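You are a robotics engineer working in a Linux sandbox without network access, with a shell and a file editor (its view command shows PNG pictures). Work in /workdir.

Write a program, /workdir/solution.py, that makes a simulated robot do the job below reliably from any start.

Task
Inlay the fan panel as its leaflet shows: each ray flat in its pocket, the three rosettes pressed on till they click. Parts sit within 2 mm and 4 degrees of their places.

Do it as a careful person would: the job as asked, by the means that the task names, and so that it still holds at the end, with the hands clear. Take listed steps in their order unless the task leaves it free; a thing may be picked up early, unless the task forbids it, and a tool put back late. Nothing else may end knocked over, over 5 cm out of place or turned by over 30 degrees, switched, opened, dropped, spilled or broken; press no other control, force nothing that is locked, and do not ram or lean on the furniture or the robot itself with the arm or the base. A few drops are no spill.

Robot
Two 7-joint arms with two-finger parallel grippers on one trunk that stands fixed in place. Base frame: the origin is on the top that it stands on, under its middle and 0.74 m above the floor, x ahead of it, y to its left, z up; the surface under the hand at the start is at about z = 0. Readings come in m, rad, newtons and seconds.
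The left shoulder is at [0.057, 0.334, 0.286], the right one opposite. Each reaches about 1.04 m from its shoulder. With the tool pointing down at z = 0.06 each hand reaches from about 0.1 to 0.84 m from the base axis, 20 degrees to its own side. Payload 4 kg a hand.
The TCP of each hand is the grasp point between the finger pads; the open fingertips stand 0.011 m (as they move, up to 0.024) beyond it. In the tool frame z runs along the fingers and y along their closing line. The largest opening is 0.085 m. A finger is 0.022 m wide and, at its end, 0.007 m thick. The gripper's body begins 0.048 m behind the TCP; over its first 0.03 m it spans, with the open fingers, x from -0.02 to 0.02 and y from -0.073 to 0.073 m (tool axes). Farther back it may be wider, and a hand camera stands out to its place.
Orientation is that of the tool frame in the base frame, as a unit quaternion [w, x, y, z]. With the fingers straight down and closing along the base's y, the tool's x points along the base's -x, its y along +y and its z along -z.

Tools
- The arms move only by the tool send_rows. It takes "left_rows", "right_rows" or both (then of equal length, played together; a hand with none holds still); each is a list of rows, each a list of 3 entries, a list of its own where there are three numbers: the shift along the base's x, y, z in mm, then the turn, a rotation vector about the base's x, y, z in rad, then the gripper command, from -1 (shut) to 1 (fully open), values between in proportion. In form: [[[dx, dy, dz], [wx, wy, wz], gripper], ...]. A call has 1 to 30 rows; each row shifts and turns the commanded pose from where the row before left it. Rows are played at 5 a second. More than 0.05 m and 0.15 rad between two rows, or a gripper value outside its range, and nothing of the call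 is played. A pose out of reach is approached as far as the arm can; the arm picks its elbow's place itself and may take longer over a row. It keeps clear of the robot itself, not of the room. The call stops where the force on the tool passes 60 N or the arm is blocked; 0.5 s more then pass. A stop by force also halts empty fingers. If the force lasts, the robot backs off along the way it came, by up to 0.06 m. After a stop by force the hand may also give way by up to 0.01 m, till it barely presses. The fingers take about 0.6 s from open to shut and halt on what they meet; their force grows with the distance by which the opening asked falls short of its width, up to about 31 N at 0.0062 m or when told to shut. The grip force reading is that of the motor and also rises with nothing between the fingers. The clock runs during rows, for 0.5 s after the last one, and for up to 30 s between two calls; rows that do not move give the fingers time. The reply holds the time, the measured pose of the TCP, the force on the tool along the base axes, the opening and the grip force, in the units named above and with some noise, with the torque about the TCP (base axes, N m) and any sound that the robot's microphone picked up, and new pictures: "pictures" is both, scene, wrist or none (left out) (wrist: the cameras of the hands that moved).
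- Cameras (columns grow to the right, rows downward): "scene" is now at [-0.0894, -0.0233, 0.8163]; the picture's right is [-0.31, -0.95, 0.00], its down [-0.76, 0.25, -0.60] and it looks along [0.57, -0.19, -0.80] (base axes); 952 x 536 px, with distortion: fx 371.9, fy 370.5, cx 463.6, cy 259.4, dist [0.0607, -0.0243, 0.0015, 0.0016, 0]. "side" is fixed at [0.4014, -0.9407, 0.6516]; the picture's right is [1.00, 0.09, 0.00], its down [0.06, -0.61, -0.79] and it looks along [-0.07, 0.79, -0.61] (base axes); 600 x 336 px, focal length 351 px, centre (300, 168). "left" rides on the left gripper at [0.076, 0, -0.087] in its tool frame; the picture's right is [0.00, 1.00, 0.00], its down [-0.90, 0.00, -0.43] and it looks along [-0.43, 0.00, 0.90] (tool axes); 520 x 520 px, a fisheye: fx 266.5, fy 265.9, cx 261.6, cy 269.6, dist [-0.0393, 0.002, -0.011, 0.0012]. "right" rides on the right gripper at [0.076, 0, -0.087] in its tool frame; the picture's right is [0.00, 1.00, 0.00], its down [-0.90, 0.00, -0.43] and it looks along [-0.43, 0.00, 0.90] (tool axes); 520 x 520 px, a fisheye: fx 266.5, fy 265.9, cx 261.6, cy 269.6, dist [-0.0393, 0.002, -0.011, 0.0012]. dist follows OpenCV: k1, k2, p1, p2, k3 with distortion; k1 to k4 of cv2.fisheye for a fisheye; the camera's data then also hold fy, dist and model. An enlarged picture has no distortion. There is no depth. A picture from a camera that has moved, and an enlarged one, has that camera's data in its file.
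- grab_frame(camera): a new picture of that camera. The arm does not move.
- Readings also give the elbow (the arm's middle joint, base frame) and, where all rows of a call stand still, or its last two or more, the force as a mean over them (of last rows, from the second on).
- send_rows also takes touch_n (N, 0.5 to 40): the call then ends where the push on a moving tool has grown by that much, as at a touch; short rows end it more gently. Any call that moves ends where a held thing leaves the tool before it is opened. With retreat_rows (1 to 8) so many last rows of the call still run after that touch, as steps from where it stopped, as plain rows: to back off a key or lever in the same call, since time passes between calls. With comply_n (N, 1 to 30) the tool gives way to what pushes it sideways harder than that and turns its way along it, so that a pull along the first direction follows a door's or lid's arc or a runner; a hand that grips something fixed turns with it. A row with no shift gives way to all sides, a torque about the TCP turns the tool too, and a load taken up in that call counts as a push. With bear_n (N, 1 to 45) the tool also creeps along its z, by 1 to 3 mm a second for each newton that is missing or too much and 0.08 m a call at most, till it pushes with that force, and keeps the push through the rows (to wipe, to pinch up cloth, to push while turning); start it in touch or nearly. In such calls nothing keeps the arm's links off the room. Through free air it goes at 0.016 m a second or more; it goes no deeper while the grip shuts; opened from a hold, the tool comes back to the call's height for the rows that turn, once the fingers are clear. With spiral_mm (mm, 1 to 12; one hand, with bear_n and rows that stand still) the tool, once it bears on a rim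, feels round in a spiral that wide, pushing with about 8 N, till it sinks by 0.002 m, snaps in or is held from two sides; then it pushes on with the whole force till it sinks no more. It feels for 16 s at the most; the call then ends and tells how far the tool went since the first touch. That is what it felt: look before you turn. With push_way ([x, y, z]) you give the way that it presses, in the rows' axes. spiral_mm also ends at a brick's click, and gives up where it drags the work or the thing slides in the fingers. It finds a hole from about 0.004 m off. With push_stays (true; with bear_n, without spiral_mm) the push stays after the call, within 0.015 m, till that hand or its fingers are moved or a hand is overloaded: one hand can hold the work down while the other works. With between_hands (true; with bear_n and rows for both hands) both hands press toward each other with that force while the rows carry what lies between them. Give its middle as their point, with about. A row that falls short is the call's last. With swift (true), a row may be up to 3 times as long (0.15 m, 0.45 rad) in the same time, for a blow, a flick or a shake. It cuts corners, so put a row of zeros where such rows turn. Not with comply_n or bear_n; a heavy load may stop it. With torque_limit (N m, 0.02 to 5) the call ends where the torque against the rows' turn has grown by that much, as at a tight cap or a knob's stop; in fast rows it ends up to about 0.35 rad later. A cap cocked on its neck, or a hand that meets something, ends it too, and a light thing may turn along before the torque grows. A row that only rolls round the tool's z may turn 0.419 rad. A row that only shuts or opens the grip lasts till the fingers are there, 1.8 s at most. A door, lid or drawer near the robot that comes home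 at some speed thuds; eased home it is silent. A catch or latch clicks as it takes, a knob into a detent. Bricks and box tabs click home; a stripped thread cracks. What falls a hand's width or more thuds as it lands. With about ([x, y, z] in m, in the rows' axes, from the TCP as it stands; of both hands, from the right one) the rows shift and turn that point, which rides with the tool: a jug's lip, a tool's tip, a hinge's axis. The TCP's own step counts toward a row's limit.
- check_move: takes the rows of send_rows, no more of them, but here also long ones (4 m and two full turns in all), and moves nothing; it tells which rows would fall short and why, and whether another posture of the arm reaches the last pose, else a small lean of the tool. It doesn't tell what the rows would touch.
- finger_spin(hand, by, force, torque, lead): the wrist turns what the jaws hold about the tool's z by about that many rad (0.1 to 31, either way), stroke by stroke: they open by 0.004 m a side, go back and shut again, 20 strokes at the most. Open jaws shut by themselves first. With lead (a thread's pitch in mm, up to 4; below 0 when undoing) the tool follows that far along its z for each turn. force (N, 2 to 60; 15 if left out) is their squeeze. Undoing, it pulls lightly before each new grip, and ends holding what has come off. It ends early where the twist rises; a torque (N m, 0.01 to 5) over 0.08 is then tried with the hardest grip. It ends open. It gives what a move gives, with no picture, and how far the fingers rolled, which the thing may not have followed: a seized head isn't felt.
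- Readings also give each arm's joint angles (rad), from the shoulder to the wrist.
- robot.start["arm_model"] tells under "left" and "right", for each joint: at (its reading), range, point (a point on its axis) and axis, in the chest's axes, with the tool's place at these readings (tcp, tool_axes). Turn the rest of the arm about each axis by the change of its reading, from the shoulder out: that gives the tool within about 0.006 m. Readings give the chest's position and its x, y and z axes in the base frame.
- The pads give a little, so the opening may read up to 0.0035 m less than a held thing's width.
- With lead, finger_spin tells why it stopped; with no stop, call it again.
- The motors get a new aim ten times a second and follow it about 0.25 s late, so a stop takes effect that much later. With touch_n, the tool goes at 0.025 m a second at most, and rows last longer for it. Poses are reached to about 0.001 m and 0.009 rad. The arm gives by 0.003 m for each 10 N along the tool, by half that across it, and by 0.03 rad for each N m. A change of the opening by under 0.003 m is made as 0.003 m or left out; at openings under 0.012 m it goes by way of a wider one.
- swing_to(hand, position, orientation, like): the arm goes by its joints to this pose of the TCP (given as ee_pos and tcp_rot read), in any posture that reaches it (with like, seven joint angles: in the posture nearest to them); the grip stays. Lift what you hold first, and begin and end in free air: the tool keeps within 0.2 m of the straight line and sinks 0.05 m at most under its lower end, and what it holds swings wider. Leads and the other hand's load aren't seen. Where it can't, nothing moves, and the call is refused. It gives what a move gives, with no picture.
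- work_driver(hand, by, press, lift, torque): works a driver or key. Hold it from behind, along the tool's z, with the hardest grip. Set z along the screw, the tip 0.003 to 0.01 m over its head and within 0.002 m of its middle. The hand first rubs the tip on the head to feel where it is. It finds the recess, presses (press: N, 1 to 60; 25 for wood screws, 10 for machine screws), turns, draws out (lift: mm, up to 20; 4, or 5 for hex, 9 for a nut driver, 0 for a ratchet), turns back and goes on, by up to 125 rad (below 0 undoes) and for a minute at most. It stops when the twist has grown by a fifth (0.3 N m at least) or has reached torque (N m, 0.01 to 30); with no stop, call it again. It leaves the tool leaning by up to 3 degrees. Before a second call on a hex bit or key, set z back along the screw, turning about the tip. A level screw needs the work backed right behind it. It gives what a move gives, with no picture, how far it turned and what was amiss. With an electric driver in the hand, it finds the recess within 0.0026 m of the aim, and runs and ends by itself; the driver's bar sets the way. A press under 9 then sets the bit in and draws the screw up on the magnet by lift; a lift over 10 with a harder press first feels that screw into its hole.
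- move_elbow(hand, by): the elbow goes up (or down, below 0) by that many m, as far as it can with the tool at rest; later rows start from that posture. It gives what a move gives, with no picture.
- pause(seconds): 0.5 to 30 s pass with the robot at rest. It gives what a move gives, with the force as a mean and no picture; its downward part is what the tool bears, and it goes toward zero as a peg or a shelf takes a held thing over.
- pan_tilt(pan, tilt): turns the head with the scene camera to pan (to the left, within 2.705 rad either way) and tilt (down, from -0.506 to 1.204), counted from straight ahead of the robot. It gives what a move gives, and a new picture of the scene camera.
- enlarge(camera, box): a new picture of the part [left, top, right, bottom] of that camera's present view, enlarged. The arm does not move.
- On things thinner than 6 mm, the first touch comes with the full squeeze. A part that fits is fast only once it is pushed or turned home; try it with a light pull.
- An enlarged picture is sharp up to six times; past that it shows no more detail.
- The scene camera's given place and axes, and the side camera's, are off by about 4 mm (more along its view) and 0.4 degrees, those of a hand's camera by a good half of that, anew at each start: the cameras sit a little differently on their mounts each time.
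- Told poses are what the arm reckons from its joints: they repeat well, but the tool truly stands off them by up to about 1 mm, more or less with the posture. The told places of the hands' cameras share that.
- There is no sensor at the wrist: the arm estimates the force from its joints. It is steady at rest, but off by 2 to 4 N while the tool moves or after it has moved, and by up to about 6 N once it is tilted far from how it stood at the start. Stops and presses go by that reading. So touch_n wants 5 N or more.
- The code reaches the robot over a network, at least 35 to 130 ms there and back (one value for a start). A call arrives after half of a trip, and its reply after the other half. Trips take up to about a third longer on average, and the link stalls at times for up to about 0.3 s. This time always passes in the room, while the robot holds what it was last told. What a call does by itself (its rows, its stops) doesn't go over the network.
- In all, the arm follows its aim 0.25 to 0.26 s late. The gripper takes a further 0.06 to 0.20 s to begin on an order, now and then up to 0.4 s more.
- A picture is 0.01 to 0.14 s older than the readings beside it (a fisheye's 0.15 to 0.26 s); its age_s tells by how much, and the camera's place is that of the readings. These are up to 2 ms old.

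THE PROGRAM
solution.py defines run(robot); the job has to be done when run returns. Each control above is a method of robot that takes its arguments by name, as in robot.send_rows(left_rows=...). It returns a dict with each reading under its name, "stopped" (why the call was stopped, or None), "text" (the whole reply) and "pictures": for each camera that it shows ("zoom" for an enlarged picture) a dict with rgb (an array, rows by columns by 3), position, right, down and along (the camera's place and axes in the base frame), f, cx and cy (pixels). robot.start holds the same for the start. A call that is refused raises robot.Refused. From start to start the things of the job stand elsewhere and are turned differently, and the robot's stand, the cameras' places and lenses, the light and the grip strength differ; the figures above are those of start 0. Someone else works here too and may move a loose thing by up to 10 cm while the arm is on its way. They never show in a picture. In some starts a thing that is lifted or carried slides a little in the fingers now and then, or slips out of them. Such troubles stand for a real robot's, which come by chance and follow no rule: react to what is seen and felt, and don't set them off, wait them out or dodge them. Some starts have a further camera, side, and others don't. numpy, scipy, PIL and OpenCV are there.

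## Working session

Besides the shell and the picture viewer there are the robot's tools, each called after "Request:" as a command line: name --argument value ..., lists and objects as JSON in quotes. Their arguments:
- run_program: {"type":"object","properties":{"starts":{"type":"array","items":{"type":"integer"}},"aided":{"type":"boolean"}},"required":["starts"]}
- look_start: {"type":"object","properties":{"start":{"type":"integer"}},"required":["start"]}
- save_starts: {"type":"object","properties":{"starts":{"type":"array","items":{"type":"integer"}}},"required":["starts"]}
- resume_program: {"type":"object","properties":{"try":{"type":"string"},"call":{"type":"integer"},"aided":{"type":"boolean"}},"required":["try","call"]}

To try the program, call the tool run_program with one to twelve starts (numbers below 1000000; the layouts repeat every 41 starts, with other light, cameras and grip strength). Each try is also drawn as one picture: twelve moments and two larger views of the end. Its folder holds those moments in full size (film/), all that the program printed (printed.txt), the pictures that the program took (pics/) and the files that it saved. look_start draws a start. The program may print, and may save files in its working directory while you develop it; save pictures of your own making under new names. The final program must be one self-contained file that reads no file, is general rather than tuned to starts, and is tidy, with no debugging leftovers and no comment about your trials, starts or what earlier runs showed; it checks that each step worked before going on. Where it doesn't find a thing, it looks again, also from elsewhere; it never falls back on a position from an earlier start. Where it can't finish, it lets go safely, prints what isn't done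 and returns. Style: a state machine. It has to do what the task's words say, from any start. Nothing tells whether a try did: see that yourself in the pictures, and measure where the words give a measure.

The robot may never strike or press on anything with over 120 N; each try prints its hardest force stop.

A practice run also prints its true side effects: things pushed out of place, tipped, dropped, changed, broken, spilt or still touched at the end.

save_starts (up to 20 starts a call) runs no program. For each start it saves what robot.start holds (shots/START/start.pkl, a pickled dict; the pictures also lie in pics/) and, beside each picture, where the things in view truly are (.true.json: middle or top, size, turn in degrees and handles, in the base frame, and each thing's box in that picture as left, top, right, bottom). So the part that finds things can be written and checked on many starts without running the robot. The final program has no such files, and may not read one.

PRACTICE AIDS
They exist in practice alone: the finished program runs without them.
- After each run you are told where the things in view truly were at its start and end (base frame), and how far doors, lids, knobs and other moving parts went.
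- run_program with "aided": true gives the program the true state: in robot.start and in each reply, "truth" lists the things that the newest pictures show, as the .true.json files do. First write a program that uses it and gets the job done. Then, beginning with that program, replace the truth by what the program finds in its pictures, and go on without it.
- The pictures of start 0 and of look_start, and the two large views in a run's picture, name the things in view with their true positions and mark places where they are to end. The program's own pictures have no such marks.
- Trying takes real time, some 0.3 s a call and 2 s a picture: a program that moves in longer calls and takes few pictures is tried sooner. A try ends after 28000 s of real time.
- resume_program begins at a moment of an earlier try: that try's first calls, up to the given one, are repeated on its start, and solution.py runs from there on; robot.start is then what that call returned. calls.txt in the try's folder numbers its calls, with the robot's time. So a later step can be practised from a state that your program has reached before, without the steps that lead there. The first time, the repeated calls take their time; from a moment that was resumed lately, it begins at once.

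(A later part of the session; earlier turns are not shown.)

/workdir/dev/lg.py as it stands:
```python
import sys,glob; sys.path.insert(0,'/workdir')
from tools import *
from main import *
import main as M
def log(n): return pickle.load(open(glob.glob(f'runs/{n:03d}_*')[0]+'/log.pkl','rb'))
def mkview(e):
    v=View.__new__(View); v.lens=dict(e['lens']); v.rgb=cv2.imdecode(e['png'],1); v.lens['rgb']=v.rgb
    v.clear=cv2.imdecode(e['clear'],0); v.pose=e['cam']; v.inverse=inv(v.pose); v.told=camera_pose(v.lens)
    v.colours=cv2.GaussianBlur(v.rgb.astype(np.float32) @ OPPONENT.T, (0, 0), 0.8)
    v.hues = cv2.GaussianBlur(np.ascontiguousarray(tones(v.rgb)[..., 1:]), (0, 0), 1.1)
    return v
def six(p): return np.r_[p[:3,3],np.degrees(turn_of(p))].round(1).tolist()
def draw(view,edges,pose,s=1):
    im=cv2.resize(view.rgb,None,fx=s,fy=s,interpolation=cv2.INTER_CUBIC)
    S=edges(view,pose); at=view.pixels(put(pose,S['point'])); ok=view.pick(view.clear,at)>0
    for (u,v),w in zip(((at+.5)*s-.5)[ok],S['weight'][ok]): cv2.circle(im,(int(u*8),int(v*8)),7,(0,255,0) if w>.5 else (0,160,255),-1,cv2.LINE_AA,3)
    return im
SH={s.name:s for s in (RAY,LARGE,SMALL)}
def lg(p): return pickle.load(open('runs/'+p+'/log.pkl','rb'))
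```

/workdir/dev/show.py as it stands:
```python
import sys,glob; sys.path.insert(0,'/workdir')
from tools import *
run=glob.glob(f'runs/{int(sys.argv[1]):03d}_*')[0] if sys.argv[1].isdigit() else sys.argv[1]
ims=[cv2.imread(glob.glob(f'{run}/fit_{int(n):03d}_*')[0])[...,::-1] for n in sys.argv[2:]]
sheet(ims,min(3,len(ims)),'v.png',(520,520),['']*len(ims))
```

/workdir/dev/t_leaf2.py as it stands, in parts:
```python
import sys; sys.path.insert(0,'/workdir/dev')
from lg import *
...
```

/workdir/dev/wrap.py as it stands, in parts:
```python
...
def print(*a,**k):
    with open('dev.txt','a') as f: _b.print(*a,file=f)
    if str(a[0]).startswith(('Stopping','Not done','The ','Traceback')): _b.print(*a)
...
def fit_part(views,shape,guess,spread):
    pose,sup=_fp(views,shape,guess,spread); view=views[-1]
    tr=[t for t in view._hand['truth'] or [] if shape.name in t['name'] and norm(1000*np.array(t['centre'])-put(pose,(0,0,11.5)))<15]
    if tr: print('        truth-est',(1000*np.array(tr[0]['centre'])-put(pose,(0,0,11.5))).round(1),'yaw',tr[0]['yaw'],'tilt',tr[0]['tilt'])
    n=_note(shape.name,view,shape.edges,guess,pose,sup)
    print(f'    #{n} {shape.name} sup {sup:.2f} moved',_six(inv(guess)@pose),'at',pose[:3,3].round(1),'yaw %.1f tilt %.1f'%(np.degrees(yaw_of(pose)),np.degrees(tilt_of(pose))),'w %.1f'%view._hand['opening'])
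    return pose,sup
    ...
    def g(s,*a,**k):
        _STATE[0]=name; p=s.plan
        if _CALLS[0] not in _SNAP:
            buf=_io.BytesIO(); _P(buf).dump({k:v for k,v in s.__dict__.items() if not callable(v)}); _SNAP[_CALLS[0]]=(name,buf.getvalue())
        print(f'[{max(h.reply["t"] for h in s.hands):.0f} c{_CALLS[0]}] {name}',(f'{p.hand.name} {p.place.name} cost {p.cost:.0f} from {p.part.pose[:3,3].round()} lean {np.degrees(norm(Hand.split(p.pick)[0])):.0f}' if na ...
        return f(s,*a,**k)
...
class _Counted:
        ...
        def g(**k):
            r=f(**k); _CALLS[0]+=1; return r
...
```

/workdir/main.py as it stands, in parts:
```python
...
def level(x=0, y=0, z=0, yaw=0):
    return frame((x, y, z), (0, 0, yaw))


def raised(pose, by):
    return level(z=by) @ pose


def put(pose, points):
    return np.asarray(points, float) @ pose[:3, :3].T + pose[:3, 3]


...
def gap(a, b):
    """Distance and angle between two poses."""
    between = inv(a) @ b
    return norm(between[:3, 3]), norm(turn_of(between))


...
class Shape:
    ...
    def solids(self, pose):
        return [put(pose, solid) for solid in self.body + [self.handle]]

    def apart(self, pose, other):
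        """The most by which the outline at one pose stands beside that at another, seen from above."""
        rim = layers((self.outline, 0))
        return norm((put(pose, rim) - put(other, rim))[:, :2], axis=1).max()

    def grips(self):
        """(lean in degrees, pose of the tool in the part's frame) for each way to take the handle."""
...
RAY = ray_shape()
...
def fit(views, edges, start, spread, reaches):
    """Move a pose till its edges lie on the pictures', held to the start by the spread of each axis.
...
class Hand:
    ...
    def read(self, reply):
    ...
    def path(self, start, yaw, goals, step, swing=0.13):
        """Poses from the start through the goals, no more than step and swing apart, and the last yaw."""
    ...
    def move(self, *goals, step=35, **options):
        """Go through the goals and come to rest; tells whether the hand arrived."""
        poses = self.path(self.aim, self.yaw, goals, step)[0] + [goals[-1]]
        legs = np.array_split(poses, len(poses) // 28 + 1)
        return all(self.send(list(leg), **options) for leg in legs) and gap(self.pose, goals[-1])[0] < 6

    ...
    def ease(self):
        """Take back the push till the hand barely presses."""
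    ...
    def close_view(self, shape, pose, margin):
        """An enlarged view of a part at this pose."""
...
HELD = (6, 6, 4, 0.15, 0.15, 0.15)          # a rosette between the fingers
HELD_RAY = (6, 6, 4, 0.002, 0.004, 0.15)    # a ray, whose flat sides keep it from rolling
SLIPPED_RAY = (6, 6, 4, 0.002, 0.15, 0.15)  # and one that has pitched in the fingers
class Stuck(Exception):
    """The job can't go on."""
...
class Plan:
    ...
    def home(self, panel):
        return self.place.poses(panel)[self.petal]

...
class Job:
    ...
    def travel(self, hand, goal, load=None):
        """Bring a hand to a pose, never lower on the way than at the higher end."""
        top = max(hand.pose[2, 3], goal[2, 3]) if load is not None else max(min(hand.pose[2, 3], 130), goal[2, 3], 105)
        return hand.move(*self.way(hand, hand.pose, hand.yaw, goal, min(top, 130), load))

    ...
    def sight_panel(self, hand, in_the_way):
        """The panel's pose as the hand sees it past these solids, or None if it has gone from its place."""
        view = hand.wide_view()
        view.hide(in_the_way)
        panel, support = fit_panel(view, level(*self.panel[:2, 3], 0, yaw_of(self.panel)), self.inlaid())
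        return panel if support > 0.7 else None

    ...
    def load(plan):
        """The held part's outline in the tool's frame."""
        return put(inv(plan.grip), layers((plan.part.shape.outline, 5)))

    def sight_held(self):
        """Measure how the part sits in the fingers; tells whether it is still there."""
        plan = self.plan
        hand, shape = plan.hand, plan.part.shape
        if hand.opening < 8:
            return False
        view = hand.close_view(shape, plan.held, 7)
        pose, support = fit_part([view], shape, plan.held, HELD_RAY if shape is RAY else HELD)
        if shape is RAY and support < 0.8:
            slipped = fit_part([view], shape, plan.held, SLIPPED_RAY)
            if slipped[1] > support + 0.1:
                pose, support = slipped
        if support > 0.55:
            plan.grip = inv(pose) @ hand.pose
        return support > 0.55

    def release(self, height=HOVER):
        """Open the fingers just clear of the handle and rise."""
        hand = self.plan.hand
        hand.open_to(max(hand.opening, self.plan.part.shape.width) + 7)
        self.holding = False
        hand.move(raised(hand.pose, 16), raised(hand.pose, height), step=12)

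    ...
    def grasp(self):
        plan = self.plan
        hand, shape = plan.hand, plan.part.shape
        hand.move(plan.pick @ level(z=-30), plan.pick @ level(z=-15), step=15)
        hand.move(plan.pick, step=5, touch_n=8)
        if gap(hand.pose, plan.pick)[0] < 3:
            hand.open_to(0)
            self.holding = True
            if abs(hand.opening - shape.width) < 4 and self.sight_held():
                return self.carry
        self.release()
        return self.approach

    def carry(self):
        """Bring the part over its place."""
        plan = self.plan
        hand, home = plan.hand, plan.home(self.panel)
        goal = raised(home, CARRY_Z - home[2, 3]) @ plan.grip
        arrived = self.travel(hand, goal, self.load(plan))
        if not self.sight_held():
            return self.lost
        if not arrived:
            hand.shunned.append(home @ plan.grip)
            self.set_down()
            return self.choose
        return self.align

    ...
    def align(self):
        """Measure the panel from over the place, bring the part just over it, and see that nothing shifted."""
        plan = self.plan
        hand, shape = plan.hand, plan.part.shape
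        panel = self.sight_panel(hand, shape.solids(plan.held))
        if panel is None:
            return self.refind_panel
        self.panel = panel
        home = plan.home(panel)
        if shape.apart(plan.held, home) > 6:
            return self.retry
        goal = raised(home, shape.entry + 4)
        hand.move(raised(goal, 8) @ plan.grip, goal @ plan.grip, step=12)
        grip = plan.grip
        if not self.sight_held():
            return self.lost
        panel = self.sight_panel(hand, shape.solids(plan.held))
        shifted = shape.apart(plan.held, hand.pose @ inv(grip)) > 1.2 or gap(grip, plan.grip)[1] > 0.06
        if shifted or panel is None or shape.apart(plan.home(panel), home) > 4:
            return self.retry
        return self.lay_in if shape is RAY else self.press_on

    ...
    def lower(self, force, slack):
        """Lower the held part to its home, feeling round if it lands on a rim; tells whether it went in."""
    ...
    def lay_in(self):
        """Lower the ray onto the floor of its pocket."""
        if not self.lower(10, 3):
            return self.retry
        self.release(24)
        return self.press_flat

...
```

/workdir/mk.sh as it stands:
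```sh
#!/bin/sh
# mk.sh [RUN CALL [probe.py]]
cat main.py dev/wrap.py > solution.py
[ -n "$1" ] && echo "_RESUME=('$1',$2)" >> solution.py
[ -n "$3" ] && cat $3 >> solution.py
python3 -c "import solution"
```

```bash
cd /workdir && cat > dev/t_near.py <<'EOF'
import sys; sys.path.insert(0,'/workdir/dev')
from lg import *
for run in sys.argv[1:]:
    L=lg(run); cnt=0
    for n,e in enumerate(L):
        if e['kind'] not in SH or e['state'] not in('grasp','carry','align','check') or not e['hand']['truth'] or e['support']<0.5: continue
        sh=SH[e['kind']]
        tr=[t for t in e['hand']['truth'] if sh.name in t['name'] and 'board' not in t['name'] and norm(1000*np.array(t['centre'])-put(e['pose'],(0,0,11.5)))<9]
        if not tr: continue
        c=1000*np.array(tr[0]['centre']); v=mkview(e); g=e['guess']
        scale = v.lens["f"] / put(v.inverse, g[:3, 3])[2]
        reaches = [*np.rint(np.clip(scale * np.array([5, 3.5, 2, 1.2]), 3, 36)), 3, 2, 2]
        sp=HELD_RAY if sh is RAY else HELD
        r=[fit([v],sh.edges,g,sp,reaches[f:]) for f in (3,0)]
        cnt+=1
        if gap(r[0][0],r[1][0])[0]>0.7:
            print(run,n,e['state'],sh.name,'guess err',(c-put(g,(0,0,11.5))).round(1),*[f'| {(c-put(p,(0,0,11.5))).round(1)} {s:.2f}' for p,s in r])
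    print(run,cnt)
EOF
time python3 dev/t_near.py 024_start1 024_start4 024_start6 024_start20 026_start1 026_start20 026_start34 026_start38
```

```text
024_start1 21 carry ray guess err [-0.9  0.   0.3] | [ 0.3  0.3 -1. ] 0.86 | [0.4 0.3 0.9] 0.97
024_start1 23 align ray guess err [0.6 0.3 0.2] | [ 0.4  0.6 -0.5] 0.79 | [ 0.3  0.6 -2.6] 0.77
024_start1 37 align ray guess err [-0.7  0.2  0.3] | [-0.   0.4  0. ] 0.90 | [-0.1  0.4 -1.2] 0.82
024_start1 89 grasp ray guess err [-0.7  1.4 -0.9] | [-0.4  1.2  0.6] 0.91 | [-1.2  1.9 -4. ] 0.79
024_start1 90 carry ray guess err [ 0.2 -1.   0.6] | [ 0.2 -1.1  0.9] 0.45 | [0.8 0.5 0.6] 0.93
024_start1 106 align small rosette guess err [-0.  -1.4  0.2] | [-0.3 -1.   0.4] 0.80 | [-2.  -2.2  0.3] 0.56
024_start1 39
024_start4 23 align ray guess err [-0.6  0.6 -2.8] | [-0.3  0.3 -2.7] 0.82 | [-0.2  0.2 -5.3] 0.64
024_start4 62 align ray guess err [-0.7  0.5 -0.1] | [-0.9  0.3 -0.2] 0.98 | [-1.   0.3 -1.3] 0.88
024_start4 93 check small rosette guess err [-0.3  0.2  0.5] | [-0.   0.   0.8] 0.73 | [-0.7 -2.4  2. ] 0.53
024_start4 101 check small rosette guess err [0.5 1.2 0.5] | [0.8 1.1 0.5] 0.73 | [4.1 0.1 1.8] 0.48
024_start4 41
024_start6 16 align ray guess err [-0.5  0.   1.6] | [-0.2  0.1  1.7] 0.94 | [-0.3  0.2  0.4] 0.83
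024_start6 44 align ray guess err [-0.8 -0.2  1.3] | [-0.6 -0.3  1.5] 0.95 | [-0.3  0.1 -1. ] 0.89
024_start6 89 check small rosette guess err [0.1 1.3 0.5] | [-0.7  1.   0.8] 0.90 | [0.4 3.  1.5] 0.53
024_start6 39
024_start20 14 carry ray guess err [ 1.1 -7.9 -0.5] | [ 0.3 -8.4 -2.3] 0.46 | [ 1.6 -2.8  0.4] 0.92
024_start20 25 align ray guess err [-0.4  0.   1.8] | [-0.6 -0.4  1.6] 0.89 | [-0.5 -0.1 -1.1] 0.86
024_start20 32 align ray guess err [-2.7 -3.3  1.6] | [ 0.9 -2.8  4.7] 0.85 | [ 2.1 -2.6  0.9] 0.94
024_start20 36 align ray guess err [ 1.7 -2.3  2. ] | [ 1.  -1.9  1.7] 0.90 | [ 2.2 -1.7 -2.8] 0.86
024_start20 75 grasp ray guess err [ 2.6 -1.   0.7] | [3.3 0.3 1.7] 0.42 | [3.6 1.7 0.2] 0.93
024_start20 83 carry ray guess err [-1.5 -3.2 -0. ] | [-1.6 -4.5 -3.5] 0.56 | [-0.8 -0.1  0. ] 0.95
024_start20 97 carry ray guess err [-1.5 -0.9  0. ] | [ 0.6 -0.2 -1.9] 0.31 | [ 1.3 -0.9 -0.7] 0.94
024_start20 52
026_start1 23 align ray guess err [1.3 0.5 0.4] | [ 1.5  0.8 -0.3] 0.82 | [ 1.3  0.8 -2.9] 0.83
026_start1 27 align ray guess err [1.  0.4 1.1] | [0.9 0.6 0.9] 0.77 | [ 0.8  0.5 -1.4] 0.62
026_start1 28 align ray guess err [1.  0.4 1.1] | [0.9 0.6 0.9] 0.77 | [ 0.8  0.5 -1.4] 0.62
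026_start1 49 align ray guess err [-0.6 -0.2 -0.9] | [-0.3 -0.2 -0.6] 0.97 | [-0.8  0.2 -3.2] 0.78
026_start1 56 align ray guess err [-0.  -0.9  0.4] | [-0.2 -0.8  0.1] 0.96 | [-0.2 -0.9 -1. ] 0.87
026_start1 67 grasp ray guess err [-0.6  0.8 -2.9] | [-0.3  1.7  0.4] 0.29 | [-1.8  0.5 -0.4] 0.77
026_start1 68 grasp ray guess err [-0.6  0.8 -2.9] | [-0.3  1.7  0.4] 0.29 | [-1.8  0.5 -0.4] 0.77
026_start1 77 grasp ray guess err [0.1 1.3 0.7] | [0.2 1.2 0.4] 0.98 | [-0.5  2.  -4.5] 0.75
026_start1 78 carry ray guess err [ 0.6 -0.6 -0.7] | [ 0.6  0.5 -0.9] 0.83 | [ 1.2  1.  -0.5] 0.99
026_start1 80 align ray guess err [1.2 1.4 0.3] | [1.3 1.2 0.2] 0.91 | [ 1.2  0.6 -3.2] 0.72
026_start1 94 align small rosette guess err [-1.  -1.2  0.4] | [-0.7 -0.9  0.3] 0.80 | [-2.3 -2.6  0.9] 0.60
026_start1 45
026_start20 14 carry ray guess err [-2.7 -1.8  0. ] | [-3.9 -1.4 -3.3] 0.68 | [ 1.9 -2.   0.3] 0.87
026_start20 16 align ray guess err [ 2.3 -1.8  0. ] | [ 2.3 -1.4 -0.1] 0.90 | [ 2.4 -1.4 -1.3] 0.70
026_start20 23 align ray guess err [-0.8 -0.7  1.6] | [-0.9 -0.9  1. ] 0.93 | [-0.8 -0.4 -0.5] 0.80
026_start20 53 align ray guess err [ 3.2 -1.8 -0.6] | [ 2.9 -1.6 -1. ] 0.98 | [ 3.  -1.7 -2.3] 0.89
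026_start20 60 align ray guess err [-0.4 -0.6  0.4] | [-0.4 -0.5  0.4] 0.99 | [-0.3 -0.4 -1.2] 0.89
026_start20 88 carry small rosette guess err [ 2.7  0.2 -1.2] | [3.4 1.7 1.1] 0.44 | [ 2.7  0.7 -0.3] 0.83
026_start20 95 check small rosette guess err [ 2.6 -1.   0.5] | [ 2.7 -0.6  0.4] 0.87 | [3.7 1.7 1.5] 0.49
026_start20 97 grasp small rosette guess err [ 0.2 -1.  -0.7] | [ 0.1 -0.5 -1.8] 0.80 | [ 0.   0.3 -0.2] 0.60
026_start20 41
026_start34 20 align ray guess err [-0.   0.2  0.7] | [-0.   0.4  0.5] 0.99 | [-0.   0.5 -0.8] 0.88
026_start34 32 carry ray guess err [ 1.8 -1.7 -0.4] | [ 1.7 -1.5 -0.8] 0.24 | [ 0.4 -0.4 -0.9] 0.93
026_start34 34 align ray guess err [-0.3 -0.6 -1. ] | [-0.4 -0.8 -1. ] 0.96 | [-0.4 -0.9 -2.1] 0.90
026_start34 41 align ray guess err [-0.5 -0.3 -0.4] | [-0.4 -0.4 -0.1] 0.76 | [-1.  -0.3 -5.3] 0.83
026_start34 43 carry ray guess err [ 0.6  0.1 -6.9] | [-0.4  0.7 -0.7] 0.87 | [-0.6  0.9 -2. ] 0.96
026_start34 47 align ray guess err [-1.3  0.5 -1.5] | [-0.1 -0.1 -2.8] 0.74 | [ 0.  -0.2 -1.9] 0.72
026_start34 48 align ray guess err [-1.3  0.5 -1.5] | [-0.1 -0.1 -2.8] 0.74 | [ 0.  -0.2 -1.9] 0.72
026_start34 59 align ray guess err [-0.6 -0.8  1. ] | [-0.2 -0.6  0.4] 0.91 | [-0.4 -0.7 -1.4] 0.88
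026_start34 66 align ray guess err [-0.4 -0.5  0.7] | [-0.5 -0.2  0.7] 0.97 | [-0.5 -0.3 -0.7] 0.90
026_start34 78 carry ray guess err [ 0.9  0.6 -0.3] | [ 1.9  1.3 -0.9] 0.63 | [ 2.3  1.4 -0.3] 0.93
026_start34 87 align ray guess err [-1.6 -0.8  0.5] | [-1.1 -0.9  0.4] 0.98 | [-1.3 -0.9 -1.1] 0.87
026_start34 90 grasp large rosette guess err [ 0.2 -1.   0.3] | [ 1.9 -0.6  0.6] 0.66 | [ 2.  -0.2 -0.1] 1.00
026_start34 106 check small rosette guess err [ 0.3 -0.2  0.5] | [ 0.9 -0.5  0.5] 0.88 | [ 1.5 -2.8  1. ] 0.52
026_start34 108 check small rosette guess err [ 0.4 -0.2  0.5] | [ 0.5 -1.2  1. ] 0.88 | [ 1.  -3.5  1.5] 0.50
026_start34 48
026_start38 30 align ray guess err [-1.2 -0.3 -1.2] | [-1.1 -0.6 -1. ] 0.66 | [-1.3 -0.6 -2.2] 0.55
026_start38 31 align ray guess err [-1.2 -0.3 -1.2] | [-1.1 -0.6 -1. ] 0.66 | [-1.3 -0.6 -2.2] 0.55
026_start38 52 align ray guess err [ 1.9 -0.1 -0.2] | [ 1.9  0.3 -0.4] 0.99 | [ 1.9  0.2 -1.8] 0.90
026_start38 66 align ray guess err [ 1.2 -0.   0.5] | [ 1.3 -0.4  0.6] 0.97 | [ 0.2 -0.9 -3.4] 0.82
026_start38 90 check small rosette guess err [1.  0.2 0.5] | [ 1.3 -0.4  1.2] 0.69 | [ 0.5 -2.9  2.7] 0.55
026_start38 92 check small rosette guess err [ 1.  -0.5  0.5] | [ 1.  -1.4  0.9] 0.70 | [ 0.3 -3.9  2.4] 0.55
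026_start38 94 check small rosette guess err [ 1.  -0.9  0.5] | [ 1.  -1.2  1. ] 0.70 | [ 0.3 -3.7  2.4] 0.58
026_start38 42
real	0m30.831s
user	0m31.060s
sys	0m0.508s
```

```bash
cd /workdir && python3 dev/show.py runs/026_start34 39 41 42 47 && echo ok
```

```text
ok
```

View /workdir/v.png

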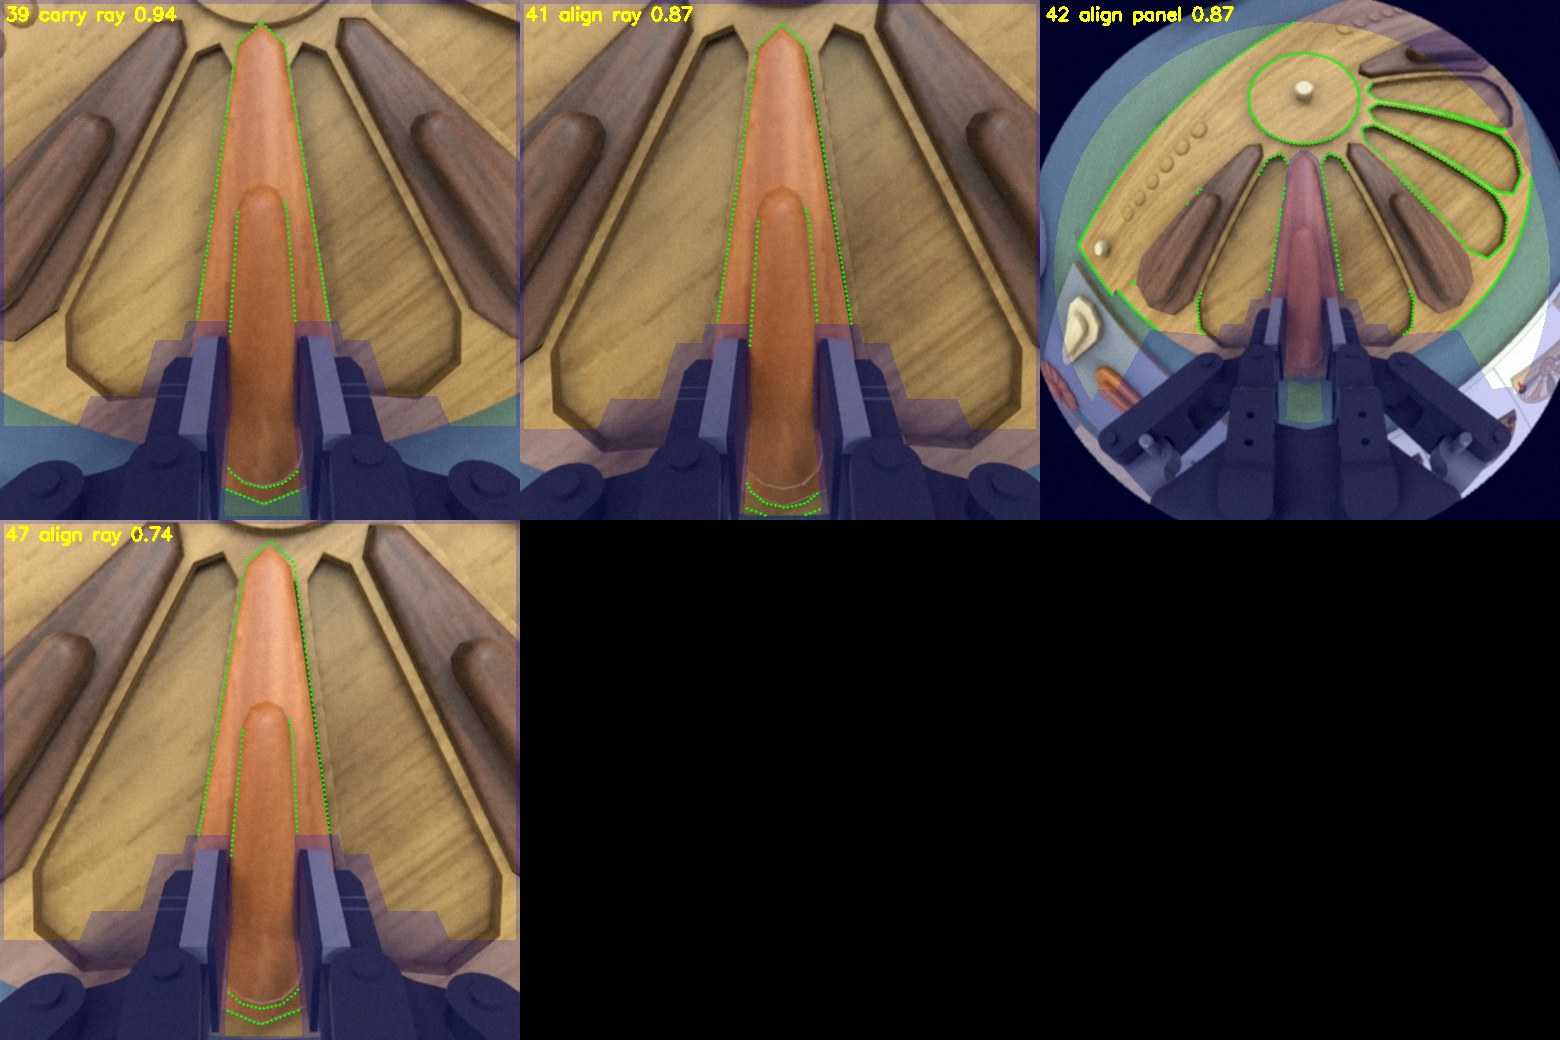

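```bash
cd /workdir && cat > dev/t_z.py <<'EOF'
import sys; sys.path.insert(0,'/workdir/dev')
from lg import *
rows=[]
for run in sys.argv[1:]:
    L=lg(run); first=None
    for n,e in enumerate(L):
        if e['kind']!='ray' or e['state'] not in('grasp','carry') or not e['hand']['truth'] or e['support']<0.5: continue
        tr=[t for t in e['hand']['truth'] if 'ray' in t['name'] and 'board' not in t['name'] and norm(1000*np.array(t['centre'])-put(e['pose'],(0,0,11.5)))<9]
        if not tr: continue
        c=1000*np.array(tr[0]['centre']); v=mkview(e); g=e['guess']; H=e['hand']['pose']
        if e['state']=='grasp': grips={}
        out=[]
        for sz in (4,0.5,0.25,0.12):
            gg=H@grips[sz] if sz in grips else g
            p,s=fit_part([v],RAY,gg,(6,6,sz,0.002,0.004,0.15)); grips[sz]=inv(H)@p
            out+=[(c-put(p,(0,0,11.5)))[2],s]
        rows.append([e['state']=='carry',(c-put(g,(0,0,11.5)))[2]]+out)
        if max(np.abs(out[::2]))>1.7 or min(out[1::2])<0.8: print(run,n,e['state'],np.round(rows[-1][1:],2))
R=np.array(rows,float)
for s in(0,1):
    r=R[R[:,0]==s]; print('carry' if s else 'grasp',len(r),'guess',np.sqrt((r[:,1]**2).mean()).round(2),'dz rms',np.sqrt((r[:,2::2]**2).mean(0)).round(2),'sup',r[:,3::2].mean(0).round(3))
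EOF
time python3 dev/t_z.py 024_start1 024_start4 024_start6 024_start20 026_start1 026_start20 026_start34 026_start38
```

```text
024_start1 14 carry [-0.17  0.04  0.8   0.01  0.78 -0.33  0.75 -0.65  0.75]
024_start1 27 grasp [1.65 1.36 0.85 1.39 0.84 1.5  0.83 1.6  0.78]
024_start1 90 carry [ 0.58  0.23  0.98 -0.57  0.83 -1.15  0.8  -1.33  0.8 ]
024_start4 13 grasp [0.1  0.58 0.8  0.52 0.78 0.43 0.78 0.25 0.76]
024_start4 14 carry [-0.32 -0.22  0.69 -0.27  0.69 -0.36  0.69 -0.6   0.71]
024_start4 48 grasp [1.86 1.52 0.86 1.59 0.86 1.69 0.85 1.8  0.88]
024_start4 49 carry [-1.29  1.11  0.87  1.22  0.87  1.46  0.87  1.71  0.97]
024_start6 27 grasp [-0.51  0.76  0.9   0.47  0.92 -0.05  0.71 -0.4   0.7 ]
024_start20 13 grasp [1.9  0.88 0.97 1.09 0.96 1.44 0.99 1.77 0.92]
024_start20 16 carry [0.42 2.21 0.94 2.17 0.93 2.08 0.94 1.98 0.96]
024_start20 30 carry [1.11 0.45 0.75 0.49 0.75 0.85 0.77 1.28 0.71]
024_start20 68 grasp [-0.2   1.66  0.99  1.4   0.98  0.26  0.79 -0.16  0.76]
024_start20 69 carry [ 0.13 -0.1   0.84 -0.1   0.82 -0.87  0.83 -1.56  0.7 ]
026_start1 32 grasp [1.88 1.5  0.86 1.55 0.9  1.67 0.88 1.82 0.87]
026_start1 40 carry [0.39 0.94 0.91 0.86 0.91 0.62 0.85 0.04 0.64]
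026_start1 67 grasp [-2.87 -0.46  0.78 -0.87  0.77 -1.66  0.56 -2.61  0.52]
026_start1 68 grasp [-2.87 -0.46  0.78 -0.87  0.77 -1.66  0.56 -2.61  0.52]
026_start1 69 carry [-0.09 -0.26  0.75 -0.28  0.75 -0.88  0.69 -2.12  0.56]
026_start1 70 carry [-0.09 -0.21  0.75 -0.2   0.75 -0.64  0.71 -2.06  0.58]
026_start20 14 carry [ 0.03  0.34  0.87  0.18  0.86 -0.19  0.85 -0.99  0.68]
026_start34 43 carry [-6.89 -2.16  0.94 -1.98  0.91 -1.74  0.87 -1.62  0.88]
026_start34 45 carry [-1.82 -1.93  0.91 -1.87  0.93 -1.73  0.91 -1.48  0.93]
026_start34 50 carry [-3.19 -1.85  0.96 -1.84  0.96 -1.77  0.96 -1.58  0.97]
026_start34 84 grasp [2.15 0.54 1.   0.79 1.   1.35 0.96 2.11 0.88]
026_start38 20 grasp [1.5  2.12 0.82 2.03 0.82 1.35 0.79 1.45 0.75]
026_start38 21 carry [1.42 1.34 0.85 1.34 0.85 0.88 0.82 0.8  0.8 ]
grasp 75 guess 1.08 dz rms [0.81 0.81 0.86 1.02] sup [0.95  0.95  0.936 0.918]
carry 83 guess 1.1 dz rms [0.82 0.79 0.78 0.89] sup [0.923 0.921 0.916 0.901]
real	1m5.369s
user	1m5.340s
sys	0m0.256s
```

```bash
cd /workdir && ls shots/3 shots/3/pics && python3 - <<'EOF'
import json,glob
for f in sorted(glob.glob('shots/3/pics/*scene*.true.json')):
    d=json.load(open(f)); 
    t=d if isinstance(d,list) else d.get('things',d)
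    for x in t: print(x)
EOF
```

```text
shots/3:
pics
start.pkl

shots/3/pics:
000_left.json
000_left.png
000_left.true.json
000_right.json
000_right.png
000_right.true.json
000_scene.json
000_scene.png
000_scene.true.json
000_side.json
000_side.png
000_side.true.json
{'name': 'fan panel', 'centre': [0.259, 0.006, 0.021], 'size': [0.368, 0.226, 0.042], 'yaw': -88.0, 'tilt': 0, 'foot_top_z': [0.0, 0.042], 'box': [357, 243, 540, 354]}
{'name': 'walnut ray', 'centre': [0.305, 0.29, 0.021], 'size': [0.125, 0.044, 0.023], 'yaw': -90.0, 'tilt': 0, 'foot_top_z': [0.009, 0.032], 'box': [284, 271, 344, 290]}
{'name': 'lime ray', 'centre': [0.195, -0.283, 0.021], 'size': [0.125, 0.044, 0.023], 'yaw': 90.0, 'tilt': 0, 'foot_top_z': [0.009, 0.032], 'box': [554, 300, 613, 321]}
{'name': 'cherry ray', 'centre': [0.185, 0.29, 0.021], 'size': [0.125, 0.044, 0.023], 'yaw': -90.0, 'tilt': 0, 'foot_top_z': [0.009, 0.032], 'box': [275, 323, 340, 345]}
{'name': 'lime ray', 'centre': [0.381, 0.311, 0.021], 'size': [0.125, 0.044, 0.023], 'yaw': 91.0, 'tilt': 0, 'foot_top_z': [0.009, 0.032], 'box': [279, 245, 337, 264]}
{'name': 'walnut ray', 'centre': [0.351, -0.423, 0.021], 'size': [0.125, 0.044, 0.023], 'yaw': -139.0, 'tilt': 0, 'foot_top_z': [0.009, 0.032], 'box': [605, 224, 654, 262]}
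{'name': 'lime ray', 'centre': [0.495, -0.311, 0.017], 'size': [0.125, 0.044, 0.023], 'yaw': 178.0, 'tilt': 5, 'foot_top_z': [0.0, 0.035], 'box': [559, 177, 579, 217]}
{'name': 'cherry ray', 'centre': [0.265, -0.283, 0.021], 'size': [0.125, 0.044, 0.023], 'yaw': -90.0, 'tilt': 0, 'foot_top_z': [0.009, 0.032], 'box': [547, 268, 605, 288]}
{'name': 'lime ray', 'centre': [0.245, 0.29, 0.021], 'size': [0.125, 0.044, 0.023], 'yaw': 90.0, 'tilt': 0, 'foot_top_z': [0.009, 0.032], 'box': [280, 298, 342, 320]}
{'name': 'walnut ray', 'centre': [0.476, 0.35, 0.018], 'size': [0.125, 0.044, 0.023], 'yaw': -119.0, 'tilt': 11, 'foot_top_z': [-0.003, 0.038], 'box': [274, 211, 320, 233]}
{'name': 'large rosette', 'centre': [0.205, -0.438, 0.02], 'size': [0.091, 0.091, 0.023], 'yaw': -20.0, 'tilt': 0, 'foot_top_z': [0.009, 0.032], 'box': [631, 280, 669, 319]}
{'name': 'small rosette', 'centre': [0.205, 0.41, 0.02], 'size': [0.041, 0.041, 0.023], 'yaw': -90.0, 'tilt': 0, 'foot_top_z': [0.009, 0.032], 'box': [238, 321, 261, 341]}
{'name': 'small rosette', 'centre': [0.277, 0.418, 0.02], 'size': [0.041, 0.041, 0.023], 'yaw': 35.0, 'tilt': 0, 'foot_top_z': [0.009, 0.032], 'box': [241, 290, 262, 309]}
{'name': 'fan panel leaflet', 'centre': [0.582, 0.03, 0.133], 'size': [0.42, 0.193, 0.265], 'yaw': -90.0, 'tilt': 0, 'foot_top_z': [0.0, 0.265], 'box': [313, 69, 519, 216]}
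{'name': 'duster', 'centre': [0.507, 0.542, 0.018], 'corners': [[0.418, 0.587, 0.001], [0.374, 0.474, 0.001], [0.598, 0.51, 0.01], [0.59, 0.594, 0.014]], 'top_z': 0.055, 'own_corners': [[0.566, 0.599, 0.003], [0.609, 0.522, 0.007], [0.37, 0.49, 0.001], [0.538, 0.615, 0.009]], 'lies_open': 0.31, 'box': [175, 181, 246, 265]}
{'name': 'ray board', 'centre': [0.305, 0.335, 0.005], 'size': [0.24, 0.31, 0.009], 'yaw': -90.0, 'tilt': 0, 'foot_top_z': [0.0, 0.009], 'box': [227, 222, 354, 358]}
```

```bash
cd /workdir && python3 - <<'EOF'
import json,glob,cv2,numpy as np
tiles=[]
for s in range(41):
    f=f'shots/{s}/pics/000_scene.true.json'
    d=json.load(open(f)); t=d if isinstance(d,list) else d.get('things',d)
    b=[x['box'] for x in t if 'leaflet' in x['name']]
    if not b: print('none',s); continue
    l,tp,r,bt=b[0]; im=cv2.imread(f'shots/{s}/pics/000_scene.png')[max(tp,0):bt,max(l,0):r]
    im=cv2.resize(im,(280,200),interpolation=cv2.INTER_CUBIC); cv2.putText(im,str(s),(2,14),0,0.5,(0,0,255),1); tiles.append(im)
while len(tiles)%7: tiles.append(np.zeros_like(tiles[0]))
cv2.imwrite('v.png',np.vstack([np.hstack(tiles[i:i+7]) for i in range(0,len(tiles),7)]))
EOF
```

```text
none 26
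```

View /workdir/v.png

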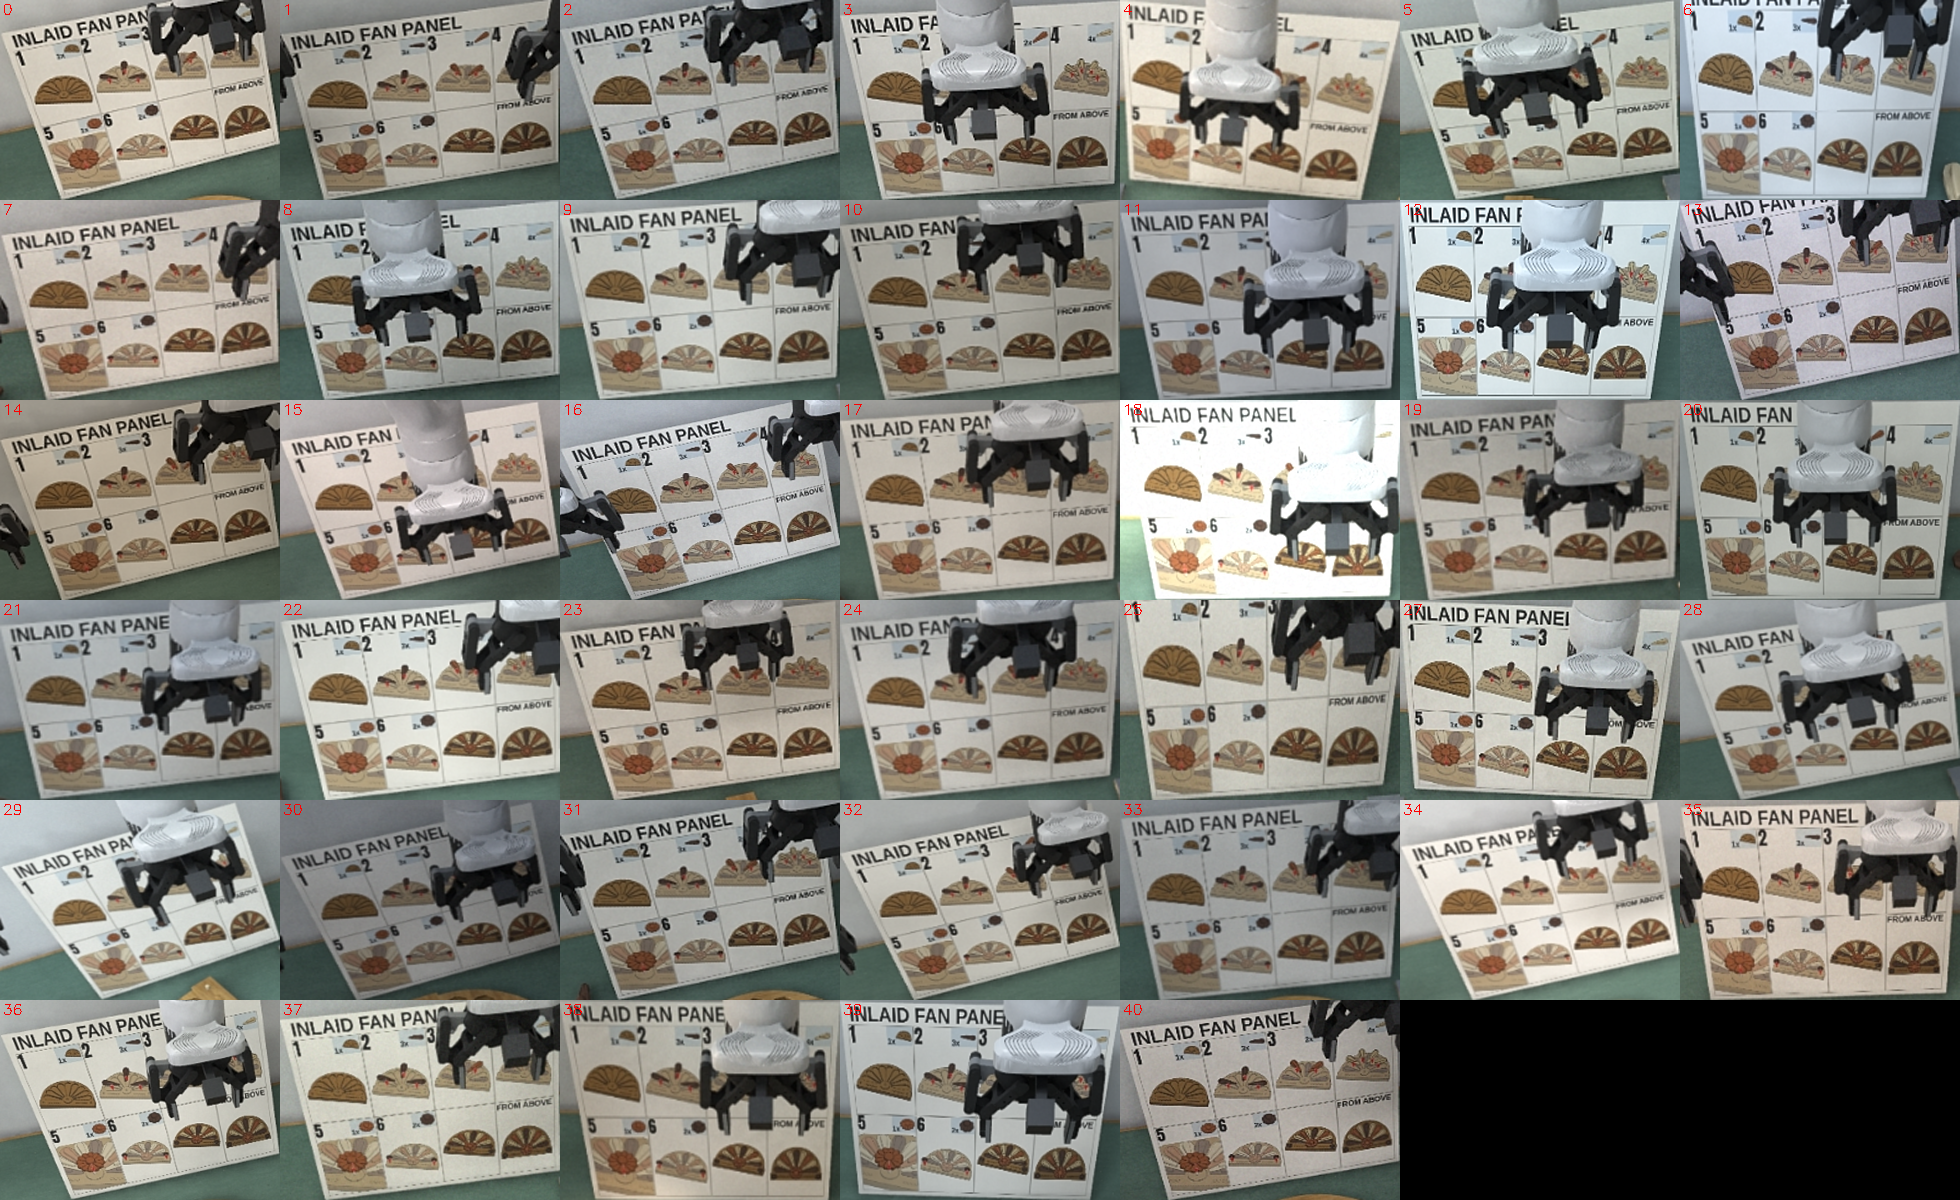

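```bash
cd /workdir && cp main.py dev/main_v4.py && python3 - <<'EOF'
s=open('main.py').read()
old=s[s.index('    def sight_held(self):'):s.index('    def release(self')]
new='''    def sight_held(self):
        """The pose of the part between the fingers, or None if it is not there."""
        plan = self.plan
        hand, shape = plan.hand, plan.part.shape
        if hand.opening < 8:
            return None
        view = hand.close_view(shape, plan.held, 7)
        pose, support = fit_part([view], shape, plan.held, HELD_RAY if shape is RAY else HELD)
        if shape is RAY and support < 0.8:
            slipped = fit_part([view], shape, plan.held, SLIPPED_RAY)
            if slipped[1] > support + 0.1:
                pose, support = slipped
        return pose if support > 0.55 else None

    def measure_grip(self):
        """Note how the part sits in the fingers; tells whether it is still there."""
        pose = self.sight_held()
        if pose is not None:
            self.plan.grip = inv(pose) @ self.plan.hand.pose
        return pose is not None

'''
s=s.replace(old,new)
s=s.replace("if abs(hand.opening - shape.width) < 4 and self.sight_held():","if abs(hand.opening - shape.width) < 4 and self.measure_grip():")
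s=s.replace('''        arrived = self.travel(hand, goal, self.load(plan))
        if not self.sight_held():''','''        arrived = self.travel(hand, goal, self.load(plan))
        if not self.measure_grip():''')
old=s[s.index("        grip = plan.grip\n        if not self.sight_held():"):s.index("        return self.lay_in if shape is RAY")]
new='''        seen = self.sight_held()
        if seen is None:
            return self.retry
        panel = self.sight_panel(hand, shape.solids(plan.held))
        slipped = shape.apart(plan.held, seen) > 1.2 or gap(plan.held, seen)[1] > 0.06
        if slipped or panel is None or shape.apart(plan.home(panel), home) > 4:
            return self.retry
'''
s=s.replace(old,new)
s=s.replace("if not self.lower(10, 3):","if not self.lower(10, 3.5):")
open('main.py','w').write(s)
EOF
sed -n '/def align/,/def refind_panel/p' main.py
```

```text
    def align(self):
        """Measure the panel from over the place, bring the part just over it, and see that nothing shifted."""
        plan = self.plan
        hand, shape = plan.hand, plan.part.shape
        panel = self.sight_panel(hand, shape.solids(plan.held))
        if panel is None:
            return self.refind_panel
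        self.panel = panel
        home = plan.home(panel)
        if shape.apart(plan.held, home) > 6:
            return self.retry
        goal = raised(home, shape.entry + 4)
        hand.move(raised(goal, 8) @ plan.grip, goal @ plan.grip, step=12)
        seen = self.sight_held()
        if seen is None:
            return self.retry
        panel = self.sight_panel(hand, shape.solids(plan.held))
        slipped = shape.apart(plan.held, seen) > 1.2 or gap(plan.held, seen)[1] > 0.06
        if slipped or panel is None or shape.apart(plan.home(panel), home) > 4:
            return self.retry
        return self.lay_in if shape is RAY else self.press_on

    def refind_panel(self):
```

```bash
cd /workdir && grep -n "lay_in\|press_on" runs/026_start1/dev.txt | head -20 && cat > dev/p_rim.py <<'EOF'

def _probe(job):
    off=_OFF
    def wrong(force,slack):
        del job.lower
        plan=job.plan; hand=plan.hand; goal=plan.home(job.panel)@off@plan.grip
        hand.move(raised(goal,plan.part.shape.entry+2),step=4)
        hand.move(raised(goal,-0.5),step=3,touch_n=force); hand.ease()
        return True
    job.lower=wrong
    tick=job.tick_off
    def stop():
        tick()
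        if job.plan.place.filled: raise Stuck('probe done')
        return job.choose
    job.tick_off=stop
    job.run()
_OFF=level(0,3.5,0,0.02)
EOF
```

```text
36:[75 c45] lay_in 
66:[99 c68] lay_in 
81:[109 c79] lay_in 
111:[141 c104] lay_in 
141:[167 c127] lay_in 
171:[198 c153] lay_in 
201:[230 c180] lay_in 
231:[252 c203] lay_in 
267:[286 c228] lay_in 
297:[320 c253] lay_in 
325:[346 c274] press_on 
355:[380 c300] press_on 
385:[419 c328] press_on 
```

```bash
cd /workdir && ./mk.sh 026_start1 45 dev/p_rim.py
```

```text
(no output)
```

Request:
resume_program --try "026_start1" --call 45 --aided true

```text
start 1: the program ran to its end; ended at 119 s after 34 calls; force stops 0; side effects: none; picture: runs/027_start1/film.png
truly, at the start (base frame, m): fan panel middle [0.29, -0.149, 0.021], turned -84.0 degrees; walnut ray middle [0.305, 0.14, 0.021], turned -90.0 degrees; lime ray middle [0.195, -0.433, 0.021], turned 90.0 degrees; cherry ray middle [0.185, 0.14, 0.021], turned -90.0 degrees; lime ray middle [0.365, 0.14, 0.021], turned 90.0 degrees; walnut ray middle [0.48, -0.519, 0.015], turned 91.0 degrees; lime ray middle [0.394, -0.482, 0.021], turned 85.0 degrees; cherry ray middle [0.265, -0.433, 0.021], turned -90.0 degrees; lime ray middle [0.245, 0.14, 0.021], turned 90.0 degrees; walnut ray middle [0.425, 0.14, 0.021], turned -90.0 degrees; large rosette middle [0.27, -0.609, 0.02], turned -94.0 degrees; small rosette middle [0.223, 0.25, 0.02], turned 134.0 degrees; small rosette middle [0.295, 0.26, 0.02], turned -90.0 degrees; fan panel leaflet middle [0.574, -0.156, 0.133], turned -90.0 degrees; ray board middle [0.305, 0.185, 0.005], turned -90.0 degrees; rosette board middle [0.305, -0.485, 0.005], turned -90.0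 degrees
truly, at the end (base frame, m): fan panel middle [0.29, -0.149, 0.021], turned -84.0 degrees; walnut ray middle [0.305, 0.14, 0.021], turned -90.0 degrees; lime ray middle [0.195, -0.433, 0.021], turned 90.0 degrees; cherry ray middle [0.185, 0.14, 0.021], turned -90.0 degrees; lime ray middle [0.365, 0.14, 0.021], turned 90.0 degrees; walnut ray middle [0.237, -0.056, 0.032], turned 85.0 degrees; lime ray middle [0.394, -0.482, 0.021], turned 85.0 degrees; cherry ray middle [0.265, -0.433, 0.021], turned -90.0 degrees; lime ray middle [0.245, 0.14, 0.021], turned 90.0 degrees; walnut ray middle [0.425, 0.14, 0.021], turned -90.0 degrees; large rosette middle [0.27, -0.609, 0.02], turned -94.0 degrees; small rosette middle [0.223, 0.25, 0.02], turned 134.0 degrees; small rosette middle [0.295, 0.26, 0.02], turned -90.0 degrees; rosette board middle [0.305, -0.485, 0.005], turned -90.0 degrees; orange t-shirt middle [0.241, 0.427, 0.043], its own corners (two of the hem, then the upper outer ends) [[0.25, 0.333, 0.004], [0.224, 0.437, 0.002], [0.369, 0.347, 0.011], [0.175, 0.362, 0.001]], the middle of its top edge [0.274, 0.537, 0.004], 12% lying open; duster middle [0.507, 0.392, 0.018], its own corners [[0.566, 0.449, 0.003], [0.609, 0.372, 0.007], [0.37, 0.34, 0.001], [0.538, 0.465, 0.009]], 31% lying open
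truly, parts that move: door lever turns from 0 (shut) to 40 (open) degrees: -0 at the start, -0 to -0 on the way, -0 at the end
Stopping: probe done
Not done: walnut ray in pocket 1, lime ray in pocket 2, cherry ray in pocket 3, lime ray in pocket 4, walnut ray in pocket 5, lime ray in pocket 6, cherry ray in pocket 7, lime ray in pocket 8, large rosette, right small rosette, left small rosette
```

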